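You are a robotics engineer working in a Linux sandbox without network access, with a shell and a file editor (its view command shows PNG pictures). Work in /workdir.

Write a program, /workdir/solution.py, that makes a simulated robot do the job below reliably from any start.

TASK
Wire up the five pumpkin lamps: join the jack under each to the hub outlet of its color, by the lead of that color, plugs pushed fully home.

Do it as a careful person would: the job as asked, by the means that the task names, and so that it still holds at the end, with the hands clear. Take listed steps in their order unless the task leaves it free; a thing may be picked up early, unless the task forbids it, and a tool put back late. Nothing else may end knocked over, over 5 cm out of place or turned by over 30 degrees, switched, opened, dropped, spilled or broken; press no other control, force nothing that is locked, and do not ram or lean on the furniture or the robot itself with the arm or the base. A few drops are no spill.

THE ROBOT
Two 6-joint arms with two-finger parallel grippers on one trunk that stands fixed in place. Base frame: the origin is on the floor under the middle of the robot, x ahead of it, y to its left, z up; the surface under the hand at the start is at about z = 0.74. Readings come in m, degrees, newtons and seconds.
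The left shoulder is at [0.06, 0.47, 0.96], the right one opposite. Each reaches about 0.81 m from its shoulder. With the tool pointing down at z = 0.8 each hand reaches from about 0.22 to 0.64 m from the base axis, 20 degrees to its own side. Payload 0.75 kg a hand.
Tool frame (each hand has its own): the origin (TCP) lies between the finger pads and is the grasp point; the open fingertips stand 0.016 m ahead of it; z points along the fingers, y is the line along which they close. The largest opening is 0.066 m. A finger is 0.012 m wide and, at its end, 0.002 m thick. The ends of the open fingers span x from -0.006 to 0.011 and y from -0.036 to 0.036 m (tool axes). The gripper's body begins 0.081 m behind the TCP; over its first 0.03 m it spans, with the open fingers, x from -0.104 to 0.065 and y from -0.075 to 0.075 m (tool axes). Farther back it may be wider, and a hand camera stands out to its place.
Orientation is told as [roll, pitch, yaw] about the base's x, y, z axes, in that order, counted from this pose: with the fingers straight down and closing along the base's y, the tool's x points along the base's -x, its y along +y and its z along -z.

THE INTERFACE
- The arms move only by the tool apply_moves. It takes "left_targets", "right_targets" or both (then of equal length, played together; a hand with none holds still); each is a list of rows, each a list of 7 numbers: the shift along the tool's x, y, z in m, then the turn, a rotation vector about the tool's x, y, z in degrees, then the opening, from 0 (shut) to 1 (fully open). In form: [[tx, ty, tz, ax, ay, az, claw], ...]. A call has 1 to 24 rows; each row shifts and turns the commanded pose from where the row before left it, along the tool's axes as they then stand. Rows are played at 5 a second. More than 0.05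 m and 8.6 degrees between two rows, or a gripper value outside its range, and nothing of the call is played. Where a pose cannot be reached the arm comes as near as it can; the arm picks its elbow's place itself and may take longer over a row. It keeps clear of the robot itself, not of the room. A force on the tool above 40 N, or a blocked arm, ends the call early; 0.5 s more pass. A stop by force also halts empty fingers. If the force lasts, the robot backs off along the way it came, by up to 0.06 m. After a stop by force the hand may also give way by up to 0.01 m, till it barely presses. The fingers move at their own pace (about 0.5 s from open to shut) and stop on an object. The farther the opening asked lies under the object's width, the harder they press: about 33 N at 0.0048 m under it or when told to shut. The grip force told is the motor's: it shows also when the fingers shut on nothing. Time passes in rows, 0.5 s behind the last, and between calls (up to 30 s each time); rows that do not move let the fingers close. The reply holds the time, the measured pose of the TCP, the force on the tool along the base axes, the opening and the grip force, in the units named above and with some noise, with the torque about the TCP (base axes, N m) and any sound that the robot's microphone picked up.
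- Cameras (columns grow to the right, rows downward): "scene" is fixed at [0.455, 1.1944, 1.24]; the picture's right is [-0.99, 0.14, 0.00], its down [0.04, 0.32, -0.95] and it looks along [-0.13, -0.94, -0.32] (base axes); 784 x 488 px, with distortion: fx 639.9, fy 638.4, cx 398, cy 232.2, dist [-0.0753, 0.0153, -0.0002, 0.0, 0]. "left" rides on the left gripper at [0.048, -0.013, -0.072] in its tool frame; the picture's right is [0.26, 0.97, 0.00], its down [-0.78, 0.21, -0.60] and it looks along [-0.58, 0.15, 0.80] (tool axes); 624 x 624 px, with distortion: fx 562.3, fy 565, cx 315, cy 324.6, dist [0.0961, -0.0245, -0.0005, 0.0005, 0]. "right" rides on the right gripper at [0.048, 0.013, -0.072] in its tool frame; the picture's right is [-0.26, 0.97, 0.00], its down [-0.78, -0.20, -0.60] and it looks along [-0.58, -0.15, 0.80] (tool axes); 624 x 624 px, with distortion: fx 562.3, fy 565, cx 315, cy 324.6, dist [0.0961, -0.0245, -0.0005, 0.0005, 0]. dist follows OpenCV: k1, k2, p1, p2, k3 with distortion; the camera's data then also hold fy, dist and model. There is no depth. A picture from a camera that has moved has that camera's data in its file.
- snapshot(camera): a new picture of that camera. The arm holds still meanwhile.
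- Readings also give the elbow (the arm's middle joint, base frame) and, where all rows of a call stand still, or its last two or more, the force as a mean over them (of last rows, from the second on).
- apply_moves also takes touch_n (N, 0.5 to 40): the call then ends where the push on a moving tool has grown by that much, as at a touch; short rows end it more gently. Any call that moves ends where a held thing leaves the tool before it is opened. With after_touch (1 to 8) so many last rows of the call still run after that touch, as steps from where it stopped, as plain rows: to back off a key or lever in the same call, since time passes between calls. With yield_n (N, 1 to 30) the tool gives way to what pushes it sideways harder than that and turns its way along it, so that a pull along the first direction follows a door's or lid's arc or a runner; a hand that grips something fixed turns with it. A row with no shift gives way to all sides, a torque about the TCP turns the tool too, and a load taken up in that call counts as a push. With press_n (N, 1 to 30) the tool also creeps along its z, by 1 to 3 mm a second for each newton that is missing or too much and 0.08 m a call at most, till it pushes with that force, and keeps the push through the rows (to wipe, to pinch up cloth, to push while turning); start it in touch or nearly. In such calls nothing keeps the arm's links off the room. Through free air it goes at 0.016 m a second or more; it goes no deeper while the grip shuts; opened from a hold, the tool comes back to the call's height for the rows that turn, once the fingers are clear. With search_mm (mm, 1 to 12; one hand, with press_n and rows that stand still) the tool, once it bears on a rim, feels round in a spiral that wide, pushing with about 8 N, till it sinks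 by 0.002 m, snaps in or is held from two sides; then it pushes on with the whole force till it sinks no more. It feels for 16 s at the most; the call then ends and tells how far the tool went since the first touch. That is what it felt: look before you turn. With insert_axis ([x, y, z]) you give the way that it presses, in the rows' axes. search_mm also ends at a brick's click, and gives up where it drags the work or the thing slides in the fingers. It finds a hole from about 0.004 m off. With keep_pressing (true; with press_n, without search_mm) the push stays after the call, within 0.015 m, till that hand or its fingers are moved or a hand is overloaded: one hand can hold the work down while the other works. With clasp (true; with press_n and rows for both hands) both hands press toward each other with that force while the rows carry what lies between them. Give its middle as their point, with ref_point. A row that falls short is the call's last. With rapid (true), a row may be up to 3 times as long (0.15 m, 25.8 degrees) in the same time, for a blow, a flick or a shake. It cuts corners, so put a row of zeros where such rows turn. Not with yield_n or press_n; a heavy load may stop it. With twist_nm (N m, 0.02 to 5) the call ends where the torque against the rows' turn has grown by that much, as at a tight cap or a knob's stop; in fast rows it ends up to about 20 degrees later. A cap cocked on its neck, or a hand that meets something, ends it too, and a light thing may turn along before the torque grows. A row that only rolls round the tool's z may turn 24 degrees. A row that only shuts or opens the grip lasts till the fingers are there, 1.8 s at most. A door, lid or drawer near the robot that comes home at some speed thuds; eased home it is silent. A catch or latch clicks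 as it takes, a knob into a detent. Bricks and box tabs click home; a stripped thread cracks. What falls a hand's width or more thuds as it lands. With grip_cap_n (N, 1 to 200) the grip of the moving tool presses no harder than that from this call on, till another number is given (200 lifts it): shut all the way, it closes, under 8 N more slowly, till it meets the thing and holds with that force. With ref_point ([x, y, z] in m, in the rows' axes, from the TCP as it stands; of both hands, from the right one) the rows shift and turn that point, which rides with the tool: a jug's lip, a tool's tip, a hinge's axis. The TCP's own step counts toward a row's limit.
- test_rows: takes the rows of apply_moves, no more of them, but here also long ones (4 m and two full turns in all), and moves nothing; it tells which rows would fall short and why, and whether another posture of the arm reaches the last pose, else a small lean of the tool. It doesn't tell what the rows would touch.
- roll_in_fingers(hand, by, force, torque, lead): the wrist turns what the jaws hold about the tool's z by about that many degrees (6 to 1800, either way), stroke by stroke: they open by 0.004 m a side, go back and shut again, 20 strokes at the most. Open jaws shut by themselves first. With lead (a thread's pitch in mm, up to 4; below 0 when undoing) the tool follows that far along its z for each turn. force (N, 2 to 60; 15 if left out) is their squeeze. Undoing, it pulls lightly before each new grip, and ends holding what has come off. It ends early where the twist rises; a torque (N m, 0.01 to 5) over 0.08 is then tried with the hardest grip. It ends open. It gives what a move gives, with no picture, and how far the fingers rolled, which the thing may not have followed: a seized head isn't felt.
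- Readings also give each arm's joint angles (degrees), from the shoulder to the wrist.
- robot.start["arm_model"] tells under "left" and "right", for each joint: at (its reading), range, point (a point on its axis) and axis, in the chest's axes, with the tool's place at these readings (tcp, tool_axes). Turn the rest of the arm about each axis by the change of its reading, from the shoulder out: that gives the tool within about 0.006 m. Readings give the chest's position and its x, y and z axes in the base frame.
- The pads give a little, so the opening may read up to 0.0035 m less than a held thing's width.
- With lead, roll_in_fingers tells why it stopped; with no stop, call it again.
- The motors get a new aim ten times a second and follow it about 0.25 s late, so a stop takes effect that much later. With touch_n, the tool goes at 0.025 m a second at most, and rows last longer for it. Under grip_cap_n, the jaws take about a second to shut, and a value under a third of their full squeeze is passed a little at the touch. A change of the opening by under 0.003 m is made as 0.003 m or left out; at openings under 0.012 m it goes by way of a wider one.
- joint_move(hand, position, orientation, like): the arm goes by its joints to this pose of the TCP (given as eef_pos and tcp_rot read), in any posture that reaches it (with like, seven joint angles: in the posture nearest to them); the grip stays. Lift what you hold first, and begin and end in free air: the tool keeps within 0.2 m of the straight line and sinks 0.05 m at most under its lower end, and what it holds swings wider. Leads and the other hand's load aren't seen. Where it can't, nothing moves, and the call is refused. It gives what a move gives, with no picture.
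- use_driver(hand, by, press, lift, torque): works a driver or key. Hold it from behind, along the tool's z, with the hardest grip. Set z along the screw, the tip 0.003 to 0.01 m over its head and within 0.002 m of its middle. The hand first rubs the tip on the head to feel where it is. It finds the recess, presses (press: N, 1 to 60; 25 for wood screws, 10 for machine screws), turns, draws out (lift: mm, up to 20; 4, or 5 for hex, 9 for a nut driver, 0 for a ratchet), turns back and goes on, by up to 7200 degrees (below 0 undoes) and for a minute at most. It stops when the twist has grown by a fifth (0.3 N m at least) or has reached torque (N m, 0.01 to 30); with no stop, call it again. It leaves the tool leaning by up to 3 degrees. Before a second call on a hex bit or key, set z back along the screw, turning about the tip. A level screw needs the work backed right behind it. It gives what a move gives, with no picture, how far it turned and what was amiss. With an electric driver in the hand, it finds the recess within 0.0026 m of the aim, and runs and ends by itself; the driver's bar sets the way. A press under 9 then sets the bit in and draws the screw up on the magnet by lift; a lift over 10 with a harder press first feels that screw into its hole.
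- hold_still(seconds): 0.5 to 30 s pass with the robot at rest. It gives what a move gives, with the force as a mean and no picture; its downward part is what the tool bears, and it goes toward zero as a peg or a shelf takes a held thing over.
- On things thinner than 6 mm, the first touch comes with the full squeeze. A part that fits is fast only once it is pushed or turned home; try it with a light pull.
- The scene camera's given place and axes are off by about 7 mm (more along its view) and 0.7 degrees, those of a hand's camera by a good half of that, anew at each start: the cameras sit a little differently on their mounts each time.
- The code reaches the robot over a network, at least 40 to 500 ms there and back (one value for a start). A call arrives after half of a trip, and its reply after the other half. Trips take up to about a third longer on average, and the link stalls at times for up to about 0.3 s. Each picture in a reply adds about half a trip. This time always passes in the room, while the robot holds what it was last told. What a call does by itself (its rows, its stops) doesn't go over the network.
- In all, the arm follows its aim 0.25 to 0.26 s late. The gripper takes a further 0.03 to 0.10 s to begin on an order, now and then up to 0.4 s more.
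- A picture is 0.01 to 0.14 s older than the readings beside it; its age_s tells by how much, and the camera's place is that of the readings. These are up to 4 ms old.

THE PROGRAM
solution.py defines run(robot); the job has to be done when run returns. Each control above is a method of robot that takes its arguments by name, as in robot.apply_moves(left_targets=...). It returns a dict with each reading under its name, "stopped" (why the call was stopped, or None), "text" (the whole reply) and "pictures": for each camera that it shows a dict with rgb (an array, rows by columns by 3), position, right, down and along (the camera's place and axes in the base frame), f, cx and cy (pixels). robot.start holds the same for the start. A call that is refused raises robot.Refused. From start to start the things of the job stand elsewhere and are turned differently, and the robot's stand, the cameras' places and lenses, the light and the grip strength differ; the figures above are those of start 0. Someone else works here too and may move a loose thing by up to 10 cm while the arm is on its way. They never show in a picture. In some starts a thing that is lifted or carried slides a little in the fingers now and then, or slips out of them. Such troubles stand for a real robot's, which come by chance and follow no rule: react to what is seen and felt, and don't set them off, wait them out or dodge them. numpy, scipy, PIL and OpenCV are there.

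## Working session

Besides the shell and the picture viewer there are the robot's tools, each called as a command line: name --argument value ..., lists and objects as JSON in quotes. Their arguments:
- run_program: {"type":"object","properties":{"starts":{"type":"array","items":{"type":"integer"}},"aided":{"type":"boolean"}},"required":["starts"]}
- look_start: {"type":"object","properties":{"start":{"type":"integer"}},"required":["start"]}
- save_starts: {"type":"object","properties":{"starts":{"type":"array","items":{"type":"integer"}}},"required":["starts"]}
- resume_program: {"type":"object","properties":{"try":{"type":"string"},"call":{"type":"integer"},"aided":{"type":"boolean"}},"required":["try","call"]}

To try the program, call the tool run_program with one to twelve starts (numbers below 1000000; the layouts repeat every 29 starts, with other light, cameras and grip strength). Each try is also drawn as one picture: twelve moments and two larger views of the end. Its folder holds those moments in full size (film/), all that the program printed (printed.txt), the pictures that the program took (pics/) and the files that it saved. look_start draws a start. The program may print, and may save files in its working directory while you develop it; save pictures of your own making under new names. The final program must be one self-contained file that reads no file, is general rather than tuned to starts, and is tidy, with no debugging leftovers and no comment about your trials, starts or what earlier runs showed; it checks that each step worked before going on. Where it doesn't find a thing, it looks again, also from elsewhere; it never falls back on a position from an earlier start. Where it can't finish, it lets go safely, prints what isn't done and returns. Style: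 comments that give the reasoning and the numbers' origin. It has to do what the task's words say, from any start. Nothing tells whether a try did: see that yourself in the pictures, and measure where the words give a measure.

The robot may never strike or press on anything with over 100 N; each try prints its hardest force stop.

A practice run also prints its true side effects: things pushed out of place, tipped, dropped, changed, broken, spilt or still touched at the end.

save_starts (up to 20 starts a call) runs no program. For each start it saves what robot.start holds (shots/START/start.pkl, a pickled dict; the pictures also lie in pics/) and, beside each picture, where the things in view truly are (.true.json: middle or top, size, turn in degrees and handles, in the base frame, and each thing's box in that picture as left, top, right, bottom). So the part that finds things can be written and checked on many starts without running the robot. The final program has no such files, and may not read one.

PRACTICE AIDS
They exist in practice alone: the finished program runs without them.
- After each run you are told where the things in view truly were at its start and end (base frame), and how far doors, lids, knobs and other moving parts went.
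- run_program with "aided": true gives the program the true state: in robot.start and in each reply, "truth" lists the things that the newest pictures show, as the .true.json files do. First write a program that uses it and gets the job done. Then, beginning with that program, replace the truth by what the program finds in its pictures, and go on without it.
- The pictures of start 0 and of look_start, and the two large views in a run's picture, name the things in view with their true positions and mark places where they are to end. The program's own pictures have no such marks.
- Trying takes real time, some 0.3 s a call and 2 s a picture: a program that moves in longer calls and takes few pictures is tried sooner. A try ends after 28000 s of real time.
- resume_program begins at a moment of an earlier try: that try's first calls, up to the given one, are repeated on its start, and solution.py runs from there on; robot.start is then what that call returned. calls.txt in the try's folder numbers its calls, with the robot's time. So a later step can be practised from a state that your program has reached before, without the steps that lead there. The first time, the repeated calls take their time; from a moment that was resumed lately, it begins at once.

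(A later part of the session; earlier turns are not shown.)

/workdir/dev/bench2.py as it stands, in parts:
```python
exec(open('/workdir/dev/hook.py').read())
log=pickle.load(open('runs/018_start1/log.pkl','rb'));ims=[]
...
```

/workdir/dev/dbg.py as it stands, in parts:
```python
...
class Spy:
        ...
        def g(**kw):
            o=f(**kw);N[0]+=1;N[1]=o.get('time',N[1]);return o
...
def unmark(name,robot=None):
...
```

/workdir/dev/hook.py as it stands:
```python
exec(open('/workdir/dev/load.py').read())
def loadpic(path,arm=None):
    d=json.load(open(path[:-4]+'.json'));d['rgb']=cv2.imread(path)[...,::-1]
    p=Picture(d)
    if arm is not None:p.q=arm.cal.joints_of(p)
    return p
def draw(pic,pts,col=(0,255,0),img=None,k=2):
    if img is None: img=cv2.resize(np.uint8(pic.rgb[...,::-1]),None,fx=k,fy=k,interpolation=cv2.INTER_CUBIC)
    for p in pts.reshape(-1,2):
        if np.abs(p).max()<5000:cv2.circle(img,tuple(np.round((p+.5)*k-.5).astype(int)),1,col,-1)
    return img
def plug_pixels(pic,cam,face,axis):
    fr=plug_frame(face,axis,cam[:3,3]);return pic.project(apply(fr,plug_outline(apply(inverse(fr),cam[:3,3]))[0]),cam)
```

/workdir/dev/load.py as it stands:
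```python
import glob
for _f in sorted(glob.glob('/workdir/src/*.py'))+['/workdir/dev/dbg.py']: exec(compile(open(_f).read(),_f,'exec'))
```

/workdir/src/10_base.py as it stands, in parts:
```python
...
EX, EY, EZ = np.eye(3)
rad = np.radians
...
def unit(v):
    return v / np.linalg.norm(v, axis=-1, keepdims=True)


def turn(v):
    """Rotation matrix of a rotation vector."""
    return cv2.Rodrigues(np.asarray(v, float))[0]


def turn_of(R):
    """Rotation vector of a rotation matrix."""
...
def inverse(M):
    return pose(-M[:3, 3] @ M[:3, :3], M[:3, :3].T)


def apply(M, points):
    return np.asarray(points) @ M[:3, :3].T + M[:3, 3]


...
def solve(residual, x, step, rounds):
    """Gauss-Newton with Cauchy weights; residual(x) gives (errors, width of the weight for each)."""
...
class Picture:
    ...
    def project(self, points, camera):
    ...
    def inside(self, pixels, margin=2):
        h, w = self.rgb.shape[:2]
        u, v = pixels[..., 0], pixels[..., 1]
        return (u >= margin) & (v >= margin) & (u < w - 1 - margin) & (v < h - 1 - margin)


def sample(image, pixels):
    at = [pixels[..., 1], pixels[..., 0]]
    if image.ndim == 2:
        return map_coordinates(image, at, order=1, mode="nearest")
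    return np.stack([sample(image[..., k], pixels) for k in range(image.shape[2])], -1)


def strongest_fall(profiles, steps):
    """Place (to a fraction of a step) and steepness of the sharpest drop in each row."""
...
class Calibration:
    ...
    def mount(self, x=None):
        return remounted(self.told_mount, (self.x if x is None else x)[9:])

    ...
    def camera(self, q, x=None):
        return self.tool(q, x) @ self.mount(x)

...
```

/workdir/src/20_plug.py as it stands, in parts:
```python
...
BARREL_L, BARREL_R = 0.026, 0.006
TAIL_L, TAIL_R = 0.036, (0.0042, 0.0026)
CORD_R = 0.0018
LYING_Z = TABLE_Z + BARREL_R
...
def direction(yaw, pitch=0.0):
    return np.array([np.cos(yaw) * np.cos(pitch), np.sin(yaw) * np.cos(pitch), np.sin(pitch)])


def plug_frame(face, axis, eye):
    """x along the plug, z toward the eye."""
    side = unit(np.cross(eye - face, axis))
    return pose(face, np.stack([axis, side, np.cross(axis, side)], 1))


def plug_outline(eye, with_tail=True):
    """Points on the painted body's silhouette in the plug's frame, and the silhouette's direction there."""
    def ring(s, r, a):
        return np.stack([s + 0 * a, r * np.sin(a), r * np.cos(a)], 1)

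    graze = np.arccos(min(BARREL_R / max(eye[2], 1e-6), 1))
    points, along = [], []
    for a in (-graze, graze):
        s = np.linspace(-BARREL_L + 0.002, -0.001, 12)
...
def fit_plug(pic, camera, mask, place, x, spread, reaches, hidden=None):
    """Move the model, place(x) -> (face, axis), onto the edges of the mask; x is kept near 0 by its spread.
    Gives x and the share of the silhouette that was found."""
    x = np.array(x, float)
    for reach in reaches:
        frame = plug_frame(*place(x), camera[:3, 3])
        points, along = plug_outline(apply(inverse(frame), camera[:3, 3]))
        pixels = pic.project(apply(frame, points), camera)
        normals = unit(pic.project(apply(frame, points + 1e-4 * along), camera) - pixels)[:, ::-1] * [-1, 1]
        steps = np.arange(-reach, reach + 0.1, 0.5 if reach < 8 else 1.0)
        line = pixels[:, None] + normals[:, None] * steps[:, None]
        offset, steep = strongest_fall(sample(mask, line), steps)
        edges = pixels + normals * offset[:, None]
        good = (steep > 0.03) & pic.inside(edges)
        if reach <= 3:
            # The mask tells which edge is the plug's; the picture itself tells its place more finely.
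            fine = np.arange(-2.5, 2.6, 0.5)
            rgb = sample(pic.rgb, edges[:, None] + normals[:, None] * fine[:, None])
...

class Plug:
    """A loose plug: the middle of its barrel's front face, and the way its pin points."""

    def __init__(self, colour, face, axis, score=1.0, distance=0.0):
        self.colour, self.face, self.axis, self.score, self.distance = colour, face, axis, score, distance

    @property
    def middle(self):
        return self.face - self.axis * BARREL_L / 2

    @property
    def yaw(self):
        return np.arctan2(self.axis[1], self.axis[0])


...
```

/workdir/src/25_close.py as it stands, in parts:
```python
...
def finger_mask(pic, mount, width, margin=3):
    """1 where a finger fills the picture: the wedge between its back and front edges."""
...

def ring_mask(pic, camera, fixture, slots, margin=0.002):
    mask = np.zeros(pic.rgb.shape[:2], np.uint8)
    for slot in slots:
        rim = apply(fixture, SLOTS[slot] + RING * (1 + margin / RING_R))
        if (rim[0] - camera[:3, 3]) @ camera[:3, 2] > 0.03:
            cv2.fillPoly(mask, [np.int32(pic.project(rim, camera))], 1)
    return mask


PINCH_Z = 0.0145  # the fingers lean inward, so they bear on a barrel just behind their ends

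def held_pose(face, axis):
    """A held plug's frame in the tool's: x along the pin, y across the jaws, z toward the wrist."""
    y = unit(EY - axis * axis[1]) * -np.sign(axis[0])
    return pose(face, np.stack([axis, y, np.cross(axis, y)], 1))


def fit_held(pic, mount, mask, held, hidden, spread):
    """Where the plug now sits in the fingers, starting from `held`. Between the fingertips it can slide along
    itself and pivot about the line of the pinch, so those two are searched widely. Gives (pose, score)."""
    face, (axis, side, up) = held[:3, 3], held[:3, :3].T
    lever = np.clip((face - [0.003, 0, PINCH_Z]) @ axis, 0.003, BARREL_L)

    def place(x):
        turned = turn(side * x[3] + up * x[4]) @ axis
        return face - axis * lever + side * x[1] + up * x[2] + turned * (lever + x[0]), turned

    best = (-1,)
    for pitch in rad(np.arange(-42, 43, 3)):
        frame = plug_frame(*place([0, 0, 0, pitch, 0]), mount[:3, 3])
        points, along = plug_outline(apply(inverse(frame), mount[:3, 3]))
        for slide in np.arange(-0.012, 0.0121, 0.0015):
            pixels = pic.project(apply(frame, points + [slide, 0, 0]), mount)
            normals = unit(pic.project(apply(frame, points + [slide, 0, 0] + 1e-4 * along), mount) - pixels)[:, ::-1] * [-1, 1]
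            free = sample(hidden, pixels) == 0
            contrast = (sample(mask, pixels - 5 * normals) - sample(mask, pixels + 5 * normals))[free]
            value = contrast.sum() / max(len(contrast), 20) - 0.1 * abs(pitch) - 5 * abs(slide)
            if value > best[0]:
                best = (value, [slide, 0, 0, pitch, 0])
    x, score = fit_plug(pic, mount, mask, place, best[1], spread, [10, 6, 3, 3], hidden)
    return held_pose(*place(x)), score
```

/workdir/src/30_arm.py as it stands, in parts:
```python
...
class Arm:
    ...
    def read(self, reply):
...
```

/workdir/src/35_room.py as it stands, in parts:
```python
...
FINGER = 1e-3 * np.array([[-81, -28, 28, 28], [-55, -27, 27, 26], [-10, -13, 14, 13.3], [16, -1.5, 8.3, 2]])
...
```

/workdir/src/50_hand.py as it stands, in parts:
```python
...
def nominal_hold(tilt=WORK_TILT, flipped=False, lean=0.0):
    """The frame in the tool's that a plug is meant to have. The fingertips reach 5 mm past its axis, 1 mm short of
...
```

View /workdir/viz/g.png

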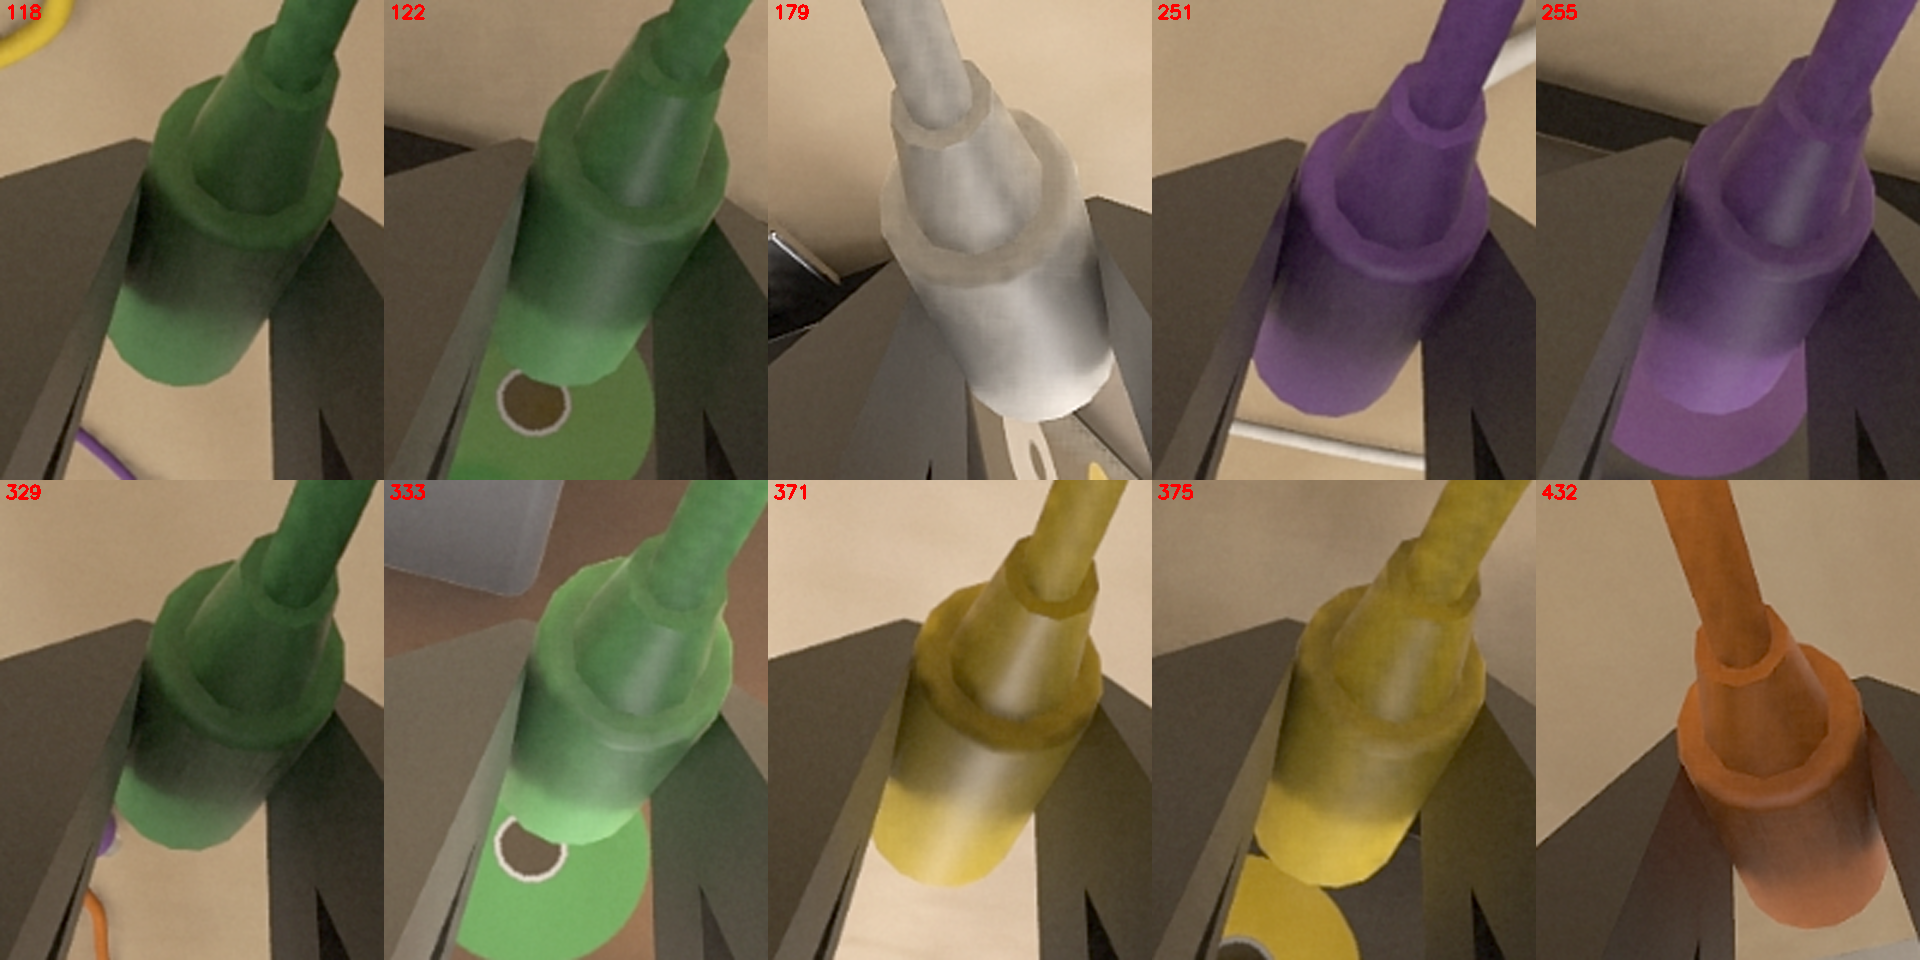

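```bash
cd /workdir; python3 - <<'EOF'
p='src/20_plug.py';s=open(p).read()
a=s.index('def plug_outline');b=s.index('class Plug:')
new='''def plug_edges(eye):
    """The painted body's visible edges in the plug's frame: points, their directions, and which of them are on
    the silhouette."""
    def ring(s, r, a):
        return np.stack([s + 0 * a, r * np.sin(a), r * np.cos(a)], 1)

    graze = np.arccos(min(BARREL_R / max(eye[2], 1e-6), 1))
    points, along = [], []
    for a in (-graze, graze):
        for s, r in ((np.linspace(-BARREL_L + 0.002, -0.001, 12), BARREL_R),
                     (np.linspace(-BARREL_L - 0.001, -TAIL_L + 0.001, 6), np.linspace(*TAIL_R, 11)[1:-1:2].mean())):
            r = r if r == BARREL_R else np.interp(s, [-TAIL_L, -BARREL_L], TAIL_R[::-1])
            points.append(ring(s, r, a + 0 * s))
            along.append(np.tile(-np.sign(a) * EX, (len(s), 1)))
    # An end that faces away shows its upper rim against the ground, one that faces the eye its lower rim; from
    # behind, the upper rims of the tail show as well.
    rims = [(0, BARREL_R, 1, 14, eye[0] < 0), (-BARREL_L + 0.0004, BARREL_R - 0.0003, -1, 14, eye[0] > -BARREL_L),
            (-TAIL_L, TAIL_R[1], -1, 8, eye[0] > -TAIL_L)]
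    if eye[0] < -TAIL_L:
        rims += [(-BARREL_L, TAIL_R[0], -1, 8, True), (-TAIL_L, TAIL_R[1], -1, 8, True)]
    for s, r, out, n, upper in rims:
        a = np.linspace(-1.3, 1.3, n) + (0 if upper else np.pi)
        points.append(ring(s, r, a))
        along.append(np.stack([0 * a, np.cos(a), -np.sin(a)], 1) * out * (1 if upper else -1))
    points, along = np.vstack(points), np.vstack(along)
    steps = np.linspace(-0.02, 0.02, 41)
    near = points[:, None] + unit(points - eye)[:, None] * steps[:, None]
    body = np.interp(near[..., 0], [-0.06, -TAIL_L, -TAIL_L + 1e-4, -BARREL_L, -BARREL_L + 1e-4, -1e-4, 0],
                     [CORD_R + 0.001, CORD_R + 0.001, TAIL_R[1], TAIL_R[0], BARREL_R, BARREL_R, 0])
    outside = np.hypot(near[..., 1], near[..., 2]) > body - 0.0005
    shown = outside[:, steps < 0].all(1)
    return points[shown], along[shown], outside.all(1)[shown]


def edge_pixels(pic, camera, frame, points, along):
    """Where edge points show in the picture, and the edge's normals there (outward on the silhouette)."""
    pixels = pic.project(apply(frame, points), camera)
    return pixels, unit(pic.project(apply(frame, points + 1e-4 * along), camera) - pixels)[:, ::-1] * [-1, 1]


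def plug_outline(eye):
    points, along, outer = plug_edges(eye)
    return points[outer], along[outer]


def fit_plug(pic, camera, mask, place, x, spread, reaches, hidden=None):
    """Move the model, place(x) -> (face, axis), onto the edges of the mask; x is kept near 0 by its spread.
    Gives x and the share of the silhouette that was found."""
    x = np.array(x, float)
    for reach in reaches:
        frame = plug_frame(*place(x), camera[:3, 3])
        points, along = plug_outline(apply(inverse(frame), camera[:3, 3]))
        pixels, normals = edge_pixels(pic, camera, frame, points, along)
        steps = np.arange(-reach, reach + 0.1, 0.5 if reach < 8 else 1.0)
        line = pixels[:, None] + normals[:, None] * steps[:, None]
        offset, steep = strongest_fall(sample(mask, line), steps)
        edges = pixels + normals * offset[:, None]
        good = (steep > 0.03) & pic.inside(edges)
        if reach <= 3:
            # The mask tells which edge is the plug's; the picture itself tells its place more finely.
            fine = np.arange(-2.5, 2.6, 0.5)
            rgb = sample(pic.rgb, edges[:, None] + normals[:, None] * fine[:, None])
            gap = unit(rgb[:, :2].mean(1) - rgb[:, -2:].mean(1) + 1e-3)
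            edges += normals * strongest_fall((rgb * gap[:, None]).sum(-1), fine)[0][:, None]
        open_view = pic.inside(pixels)
        if hidden is not None:
            open_view &= sample(hidden, pixels) < 0.5
        good &= open_view

        def residual(y):
            e = ((pic.project(apply(plug_frame(*place(y), camera[:3, 3]), points), camera) - edges) * normals).sum(1)[good]
            return np.r_[e, y / spread], np.r_[np.full(len(e), max(reach / 4, 0.7)), np.full(len(y), 3.0)]

        x = solve(residual, x, 1e-6, 3)
    hit = np.abs(residual(x)[0][:-len(x)]) < 1.3
    return x, hit.sum() / max(open_view.sum(), 0.6 * len(points))


'''
new=new.replace('''        for s, r in ((np.linspace(-BARREL_L + 0.002, -0.001, 12), BARREL_R),
                     (np.linspace(-BARREL_L - 0.001, -TAIL_L + 0.001, 6), np.linspace(*TAIL_R, 11)[1:-1:2].mean())):
            r = r if r == BARREL_R else np.interp(s, [-TAIL_L, -BARREL_L], TAIL_R[::-1])
            points.append(ring(s, r, a + 0 * s))
            along.append(np.tile(-np.sign(a) * EX, (len(s), 1)))
''','''        s = np.r_[np.linspace(-BARREL_L + 0.002, -0.001, 12), np.linspace(-BARREL_L - 0.001, -TAIL_L + 0.001, 6)]
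        points.append(ring(s, np.interp(s, [-TAIL_L, -BARREL_L, -BARREL_L + 1e-4], [*TAIL_R[::-1], BARREL_R]), a + 0 * s))
        along.append(np.tile(-np.sign(a) * EX, (len(s), 1)))
''')
s=s[:a]+new+s[b:]
s=s.replace('''    pixels = pic.project(apply(frame, points), camera)
    normals = unit(pic.project(apply(frame, points + 1e-4 * along), camera) - pixels)[:, ::-1] * [-1, 1]
    normals *= 0.0017''','''    pixels, normals = edge_pixels(pic, camera, frame, points, along)
    normals *= 0.0017''')
open(p,'w').write(s)

p='src/25_close.py';s=open(p).read()
a=s.index('def ring_mask');b=s.index('PINCH_Z =')
s=s[:a]+'''def edge_strength(pic):
    """For 8 directions of the normal, how much each pixel looks like a sharp edge in any colour (0 to 1).
    Close up, shade and the light thrown back by the table spoil the paints' tints, but not their edges."""
    light = np.log(cv2.GaussianBlur(pic.rgb, (0, 0), 1.2) + 25)
    du, dv = (cv2.Sobel(light, cv2.CV_32F, *order, scale=1 / 8) for order in ((1, 0), (0, 1)))
    layers = []
    for a in np.arange(8) * np.pi / 8:
        c, s = np.float32([np.cos(a), np.sin(a)])
        across = np.linalg.norm(du * c + dv * s, axis=2) - np.linalg.norm(dv * c - du * s, axis=2)
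        layers.append(np.clip(across / 0.04, 0, 1))
    return np.array(layers)


def fit_close(pic, camera, place, starts, spread, covered):
    """Lay the plug's model, place(x) -> (face, axis), on the picture's edges. The best few of the starts are
    refined; x is kept near 0 by its spread; covered(points) tells which points something may hide.
    Gives x and the share of the model's edges that was found."""
    eye, size = camera[:3, 3], np.array(pic.rgb.shape[1::-1])
    light = np.log(cv2.GaussianBlur(pic.rgb, (0, 0), 0.8) + 25)
    rough = np.array([cv2.GaussianBlur(cv2.dilate(layer, np.ones((3, 3))), (0, 0), 2) for layer in edge_strength(pic)])

    def model(x):
        frame = plug_frame(*place(x), eye)
        points, along, _ = plug_edges(apply(inverse(frame), eye))
        shown = ~covered(apply(frame, points)) & pic.inside(pic.project(apply(frame, points), camera), 4)
        return points[shown], along[shown], shown.mean()

    def merit(x, points, along):
        pixels, normals = edge_pixels(pic, camera, plug_frame(*place(x), eye), points, along)
        u, v = np.clip(pixels + 0.5, 0, size - 1).astype(int).T
        layer = np.round(np.arctan2(normals[:, 1], normals[:, 0]) * 8 / np.pi).astype(int) % 8
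        return rough[layer, v, u].sum() / max(len(u), 1) - 0.004 * ((x / spread) ** 2).sum()

    def refine(x):
        for reach in (7, 5, 3, 3):
            points, along, share = model(x)
            if share < 0.3:
                return x, 0.0
            pixels, normals = edge_pixels(pic, camera, plug_frame(*place(x), eye), points, along)
            steps = np.arange(-reach - 1, reach + 1.1, 0.5)
            line = pixels[:, None] + normals[:, None] * steps[:, None]
            beside = (normals[:, ::-1] * [-1, 1])[:, None]
            sharp = np.linalg.norm(np.gradient(sum(sample(light, line + beside * k) for k in (-1.5, 0, 1.5)) / 3, 0.5, axis=1), axis=2)
            peak = (sharp[:, 1:-1] >= sharp[:, :-2]) & (sharp[:, 1:-1] >= sharp[:, 2:])
            i, k = np.arange(len(sharp)), 1 + (peak * np.sqrt(sharp[:, 1:-1]) * np.exp(-(steps[1:-1] / reach) ** 2)).argmax(1)
            a, b, c = sharp[i, k - 1], sharp[i, k], sharp[i, k + 1]
            edges = pixels + normals * (steps[k] + 0.5 * (a - c) / np.minimum(2 * (a - 2 * b + c), -1e-9))[:, None]
            weight = np.clip(b / 0.02 - 0.6, 0, 1) * peak.any(1)  # grain alone reaches about 0.012 a pixel

            def residual(y):
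                e = ((pic.project(apply(plug_frame(*place(y), eye), points), camera) - edges) * normals).sum(1)
                return np.r_[np.clip(e, -20, 20) * weight, y / spread], np.r_[np.full(len(e), reach / 2.5), np.full(len(y), 3.0)]

            x = solve(residual, x, 1e-6, 3)
        e = residual(x)[0][:-len(x)]
        return x, (weight * (np.abs(e) < 1.6)).mean() * min(share / 0.6, 1)

    points, along, _ = model(0 * spread)
    starts = sorted(starts, key=lambda x: -merit(x, points, along))
    return max((refine(x) for x in starts[:6]), key=lambda fit: fit[1] - 0.004 * ((fit[0] / spread) ** 2).sum())


def lattice(*axes):
    return np.stack(np.meshgrid(*axes), -1).reshape(-1, len(axes))


def fit_lying(pic, camera, plug, hidden, slack):
    """A lying plug measured from close by; it was known to about `slack`. It may rest on a cord, up to 4 mm high."""
    side = np.cross(EZ, plug.axis)

    def place(x):
        axis = direction(plug.yaw + x[3], x[4])
        middle = plug.middle * [1, 1, 0] + plug.axis * x[0] + side * x[1] + EZ * (LYING_Z + x[2])
        return middle + axis * BARREL_L / 2, axis

    span = np.arange(-2 * slack, 2.01 * slack, 0.001)
    x, score = fit_close(pic, camera, place, lattice(span, span, [0, 0.002], rad([-6, 0, 6]), 0),
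                         np.array([slack, slack, 0.0012, 0.1, 0.04]), lambda points: sample(hidden, pic.project(points, camera)) > 0)
    return Plug(plug.colour, *place(x), score)


'''+s[b:]
a=s.index('def fit_held')
s=s[:a]+'''def behind_fingers(points, eye, width):
    """Which points of the tool's frame a finger hides from the eye. Its inner face slopes outward by 1 in 11."""
    x, y, z = np.moveaxis(points[:, None] + (eye - points)[:, None] * np.linspace(0.02, 0.7, 35)[:, None], -1, 0)
    low, high, outer = (np.interp(z, FINGER[:, 0], FINGER[:, k]) for k in (1, 2, 3))
    out = np.abs(y) - width / 2
    return ((z < FINGER[-1, 0]) & (x > low) & (x < high) & (out > (FINGER[-1, 0] - z) / 11) & (out < outer)).any(1)


def fit_held(pic, mount, width, held):
    """Where the plug now sits in the fingers, starting from `held`. Between the fingertips it can slide and pivot
    about the line of the pinch, so those are searched widely. Gives (pose, score)."""
    face, (axis, side, up) = held[:3, 3], held[:3, :3].T
    lever = np.clip((face - [0.003, 0, PINCH_Z]) @ axis, 0.003, BARREL_L)

    def place(x):
        turned = turn(side * x[3] + up * x[4]) @ axis
        return face - axis * lever + side * x[1] + up * x[2] + turned * (lever + x[0]), turned

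    starts = lattice(np.arange(-8, 9, 2) / 1000, 0, np.arange(-3, 4.1, 0.7) / 1000, rad(np.arange(-20, 21, 2.5)), 0)
    x, score = fit_close(pic, mount, place, starts, np.array([0.004, 0.0006, 0.002, 0.15, 0.02]),
                         lambda points: behind_fingers(points, mount[:3, 3], width))
    return held_pose(*place(x)), score
'''
open(p,'w').write(s)
EOF
cat > dev/e1.py <<'EOF'
exec(open('/workdir/dev/hook.py').read())
import re,sys;sys.path.insert(0,'/workdir');from pics import at
run='019';job=unmark('runs/019_start1/state_104.pkl');S=job.station
ims=[]
def crop(pic,px,txt):
    c=px.mean(0);r=max(np.abs(px-c).max()*1.15,40);k=190/r
    A=np.array([[k,0,190-k*c[0]],[0,k,190-k*c[1]]]);im=cv2.warpAffine(np.uint8(255*(pic.rgb[...,::-1]/255)**.7),A,(380,380),flags=cv2.INTER_CUBIC)
    for p in (px-c)*k+190:cv2.circle(im,tuple(np.round(p).astype(int)),1,(255,255,0),-1)
    cv2.putText(im,txt,(3,15),0,.5,(0,0,255),2);return im
def px(pic,cam,f,a):
    fr=plug_frame(f,a,cam[:3,3]);return pic.project(apply(fr,plug_edges(apply(inverse(fr),cam[:3,3]))[0]),cam)
for l in open('runs/019_start1/printed.txt'):
    m=re.match(r'\[(\d+)\]\s+(held|seen 0.022)',l)
    if not m:continue
    f=at(run,m[1]);a=S.arms['right' in f];pic=loadpic(f,a);t0=time.time()
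    if m[2]=='held':
        H,s=fit_held(pic,a.cal.mount(),0.011,nominal_hold());E=inverse(nominal_hold())@H
        print(m[1],E[:3,3]*1e3,np.degrees(turn_of(E[:3,:3])),'%.2f %.1fs'%(s,time.time()-t0),l[10:].strip())
        ims.append(crop(pic,px(pic,a.cal.mount(),H[:3,3],H[:3,0]),m[1]))
    else:
        v=[float(x) for x in re.search(r'was \w\((.*?)\|',l)[1].split(',')];p=Plug('white',np.array(v[:3])/1e3,direction(rad(v[3])));cam=a.cal.camera(pic.q)
        p=fit_lying(pic,cam,p,finger_mask(pic,a.cal.mount(),0.03),0.002);print(m[1],p,'pitch %.1f %.1fs'%(np.degrees(p.axis[2]),time.time()-t0),l[10:].strip())
        ims.append(crop(pic,px(pic,cam,p.face,p.axis),m[1]))
while len(ims)%6:ims.append(ims[0]*0)
cv2.imwrite('viz/g.png',np.vstack([np.hstack(ims[i:i+6]) for i in range(0,len(ims),6)]))
EOF
python3 dev/e1.py
```

```text
111 w(442.4,202.7,746.5,-108|0.95) pitch -0.3 0.5s en 0.022 [g(442.3,202.5,746.5,-109|0.92)] was g(442.3,203.5,747.4,-109|0.60)
118 [ 1.1  0.  -0.5] [-0.  -0.3  0.3] 0.91 1.1s ld [-0.5 -0.2  0.2] [0.  0.6 0.3] bite 5.3 score 0.76 w 0.0110
122 [ 0.4 -0.1 -0.2] [ 0.  -0.9 -0.1] 0.96 0.9s ld [-0.6 -0.1 -0. ] [-0.  -0.2  0.3] bite 4.9 score 0.45 w 0.0110
169 w(470.3,-150.6,747.5,79|0.88) pitch -1.1 0.5s en 0.022 [w(471.1,-146.0,744.5,79|0.65)] was w(470.7,-147.9,745.9,81|0.73)
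179 [-7.   0.2  1.5] [0.  0.2 0.9] 0.88 0.9s ld [ 1.2  0.2 -1.7] [-0.1  8.3 -0.9] bite 5.6 score 0.36 w 0.0110
211 w(483.9,187.2,746.3,-105|0.98) pitch -0.1 0.6s en 0.022 [g(483.9,187.1,746.3,-106|0.98)] was g(483.6,187.3,746.3,-106|1.00)
233 w(416.6,-25.8,747.4,96|0.99) pitch -0.9 0.6s en 0.022 [] was w(416.6,-24.3,746.4,97|0.53)
245 w(390.5,-118.3,745.8,-79|0.96) pitch -0.1 0.6s en 0.022 [p(390.5,-118.1,746.1,-79|0.94)] was p(390.7,-118.3,746.6,-79|0.63)
251 [ 0.3 -0.1  2.3] [0.  0.1 0.3] 0.89 0.9s ld [-1.5 -0.3  3. ] [0.  1.2 0.5] bite 8.3 score 0.73 w 0.0110
255 [-0.1 -0.1  2.3] [-0.  -0.1  0.2] 0.90 1.0s ld [-1.7 -0.1  2.8] [0.  0.8 0.7] bite 8.0 score 0.38 w 0.0110
286 [0.4 0.1 2.8] [-0.  -3.1  0.8] 0.95 1.1s ld [-0.9  0.   3. ] [-0.  -1.6  0.9] bite 7.5 score 0.57 w 0.0110
322 w(393.6,75.0,745.7,-108|0.88) pitch -4.2 0.6s en 0.022 [g(393.5,74.5,745.4,-108|0.76)] was g(393.3,75.4,746.5,-109|0.57)
329 [-0.5  0.1 -1.5] [0.  5.7 0.6] 0.87 1.0s ld [-1.  -0.  -1.2] [0.  5.7 0.3] bite 5.2 score 0.83 w 0.0107
333 [-2.2 -0.1 -1.2] [-0.   7.1 -0.1] 0.90 0.9s ld [-2.3  0.2 -1.8] [0.1 8.4 0.8] bite 5.1 score 0.54 w 0.0107
365 w(377.1,406.8,746.5,85|1.00) pitch 0.1 0.6s en 0.022 [y(377.2,406.8,746.6,84|0.94)] was y(377.2,406.5,747.3,84|0.60)
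371 [ 1.1 -0.2  1.2] [0.  0.4 0.2] 0.91 0.9s ld [-0.4 -0.4  1.8] [0.  1.4 0.4] bite 7.2 score 0.69 w 0.0107
375 [ 1.8 -0.   1. ] [0.  0.2 0.5] 0.95 0.9s ld [ 0.1 -0.2  1.5] [0.  1.6 0.7] bite 6.9 score 0.66 w 0.0110
414 w(416.6,-25.6,747.3,96|0.97) pitch -1.1 0.6s en 0.022 [] was w(416.5,-24.1,746.5,98|0.57)
425 w(316.5,-340.7,746.0,-92|0.98) pitch -0.5 0.5s en 0.022 [o(316.5,-340.8,746.1,-92|0.84)] was o(316.7,-340.5,747.0,-92|0.90)
432 [-0.6 -0.   1.5] [-0.   0.3 -0.3] 0.97 0.9s ld [-0.9 -0.2  1.1] [-0.   1.7 -0.8] bite 6.5 score 0.36 w 0.0110
482 w(395.8,330.5,747.0,97|0.93) pitch -0.1 0.6s en 0.022 [] was y(395.5,331.4,747.5,96|0.57)
```

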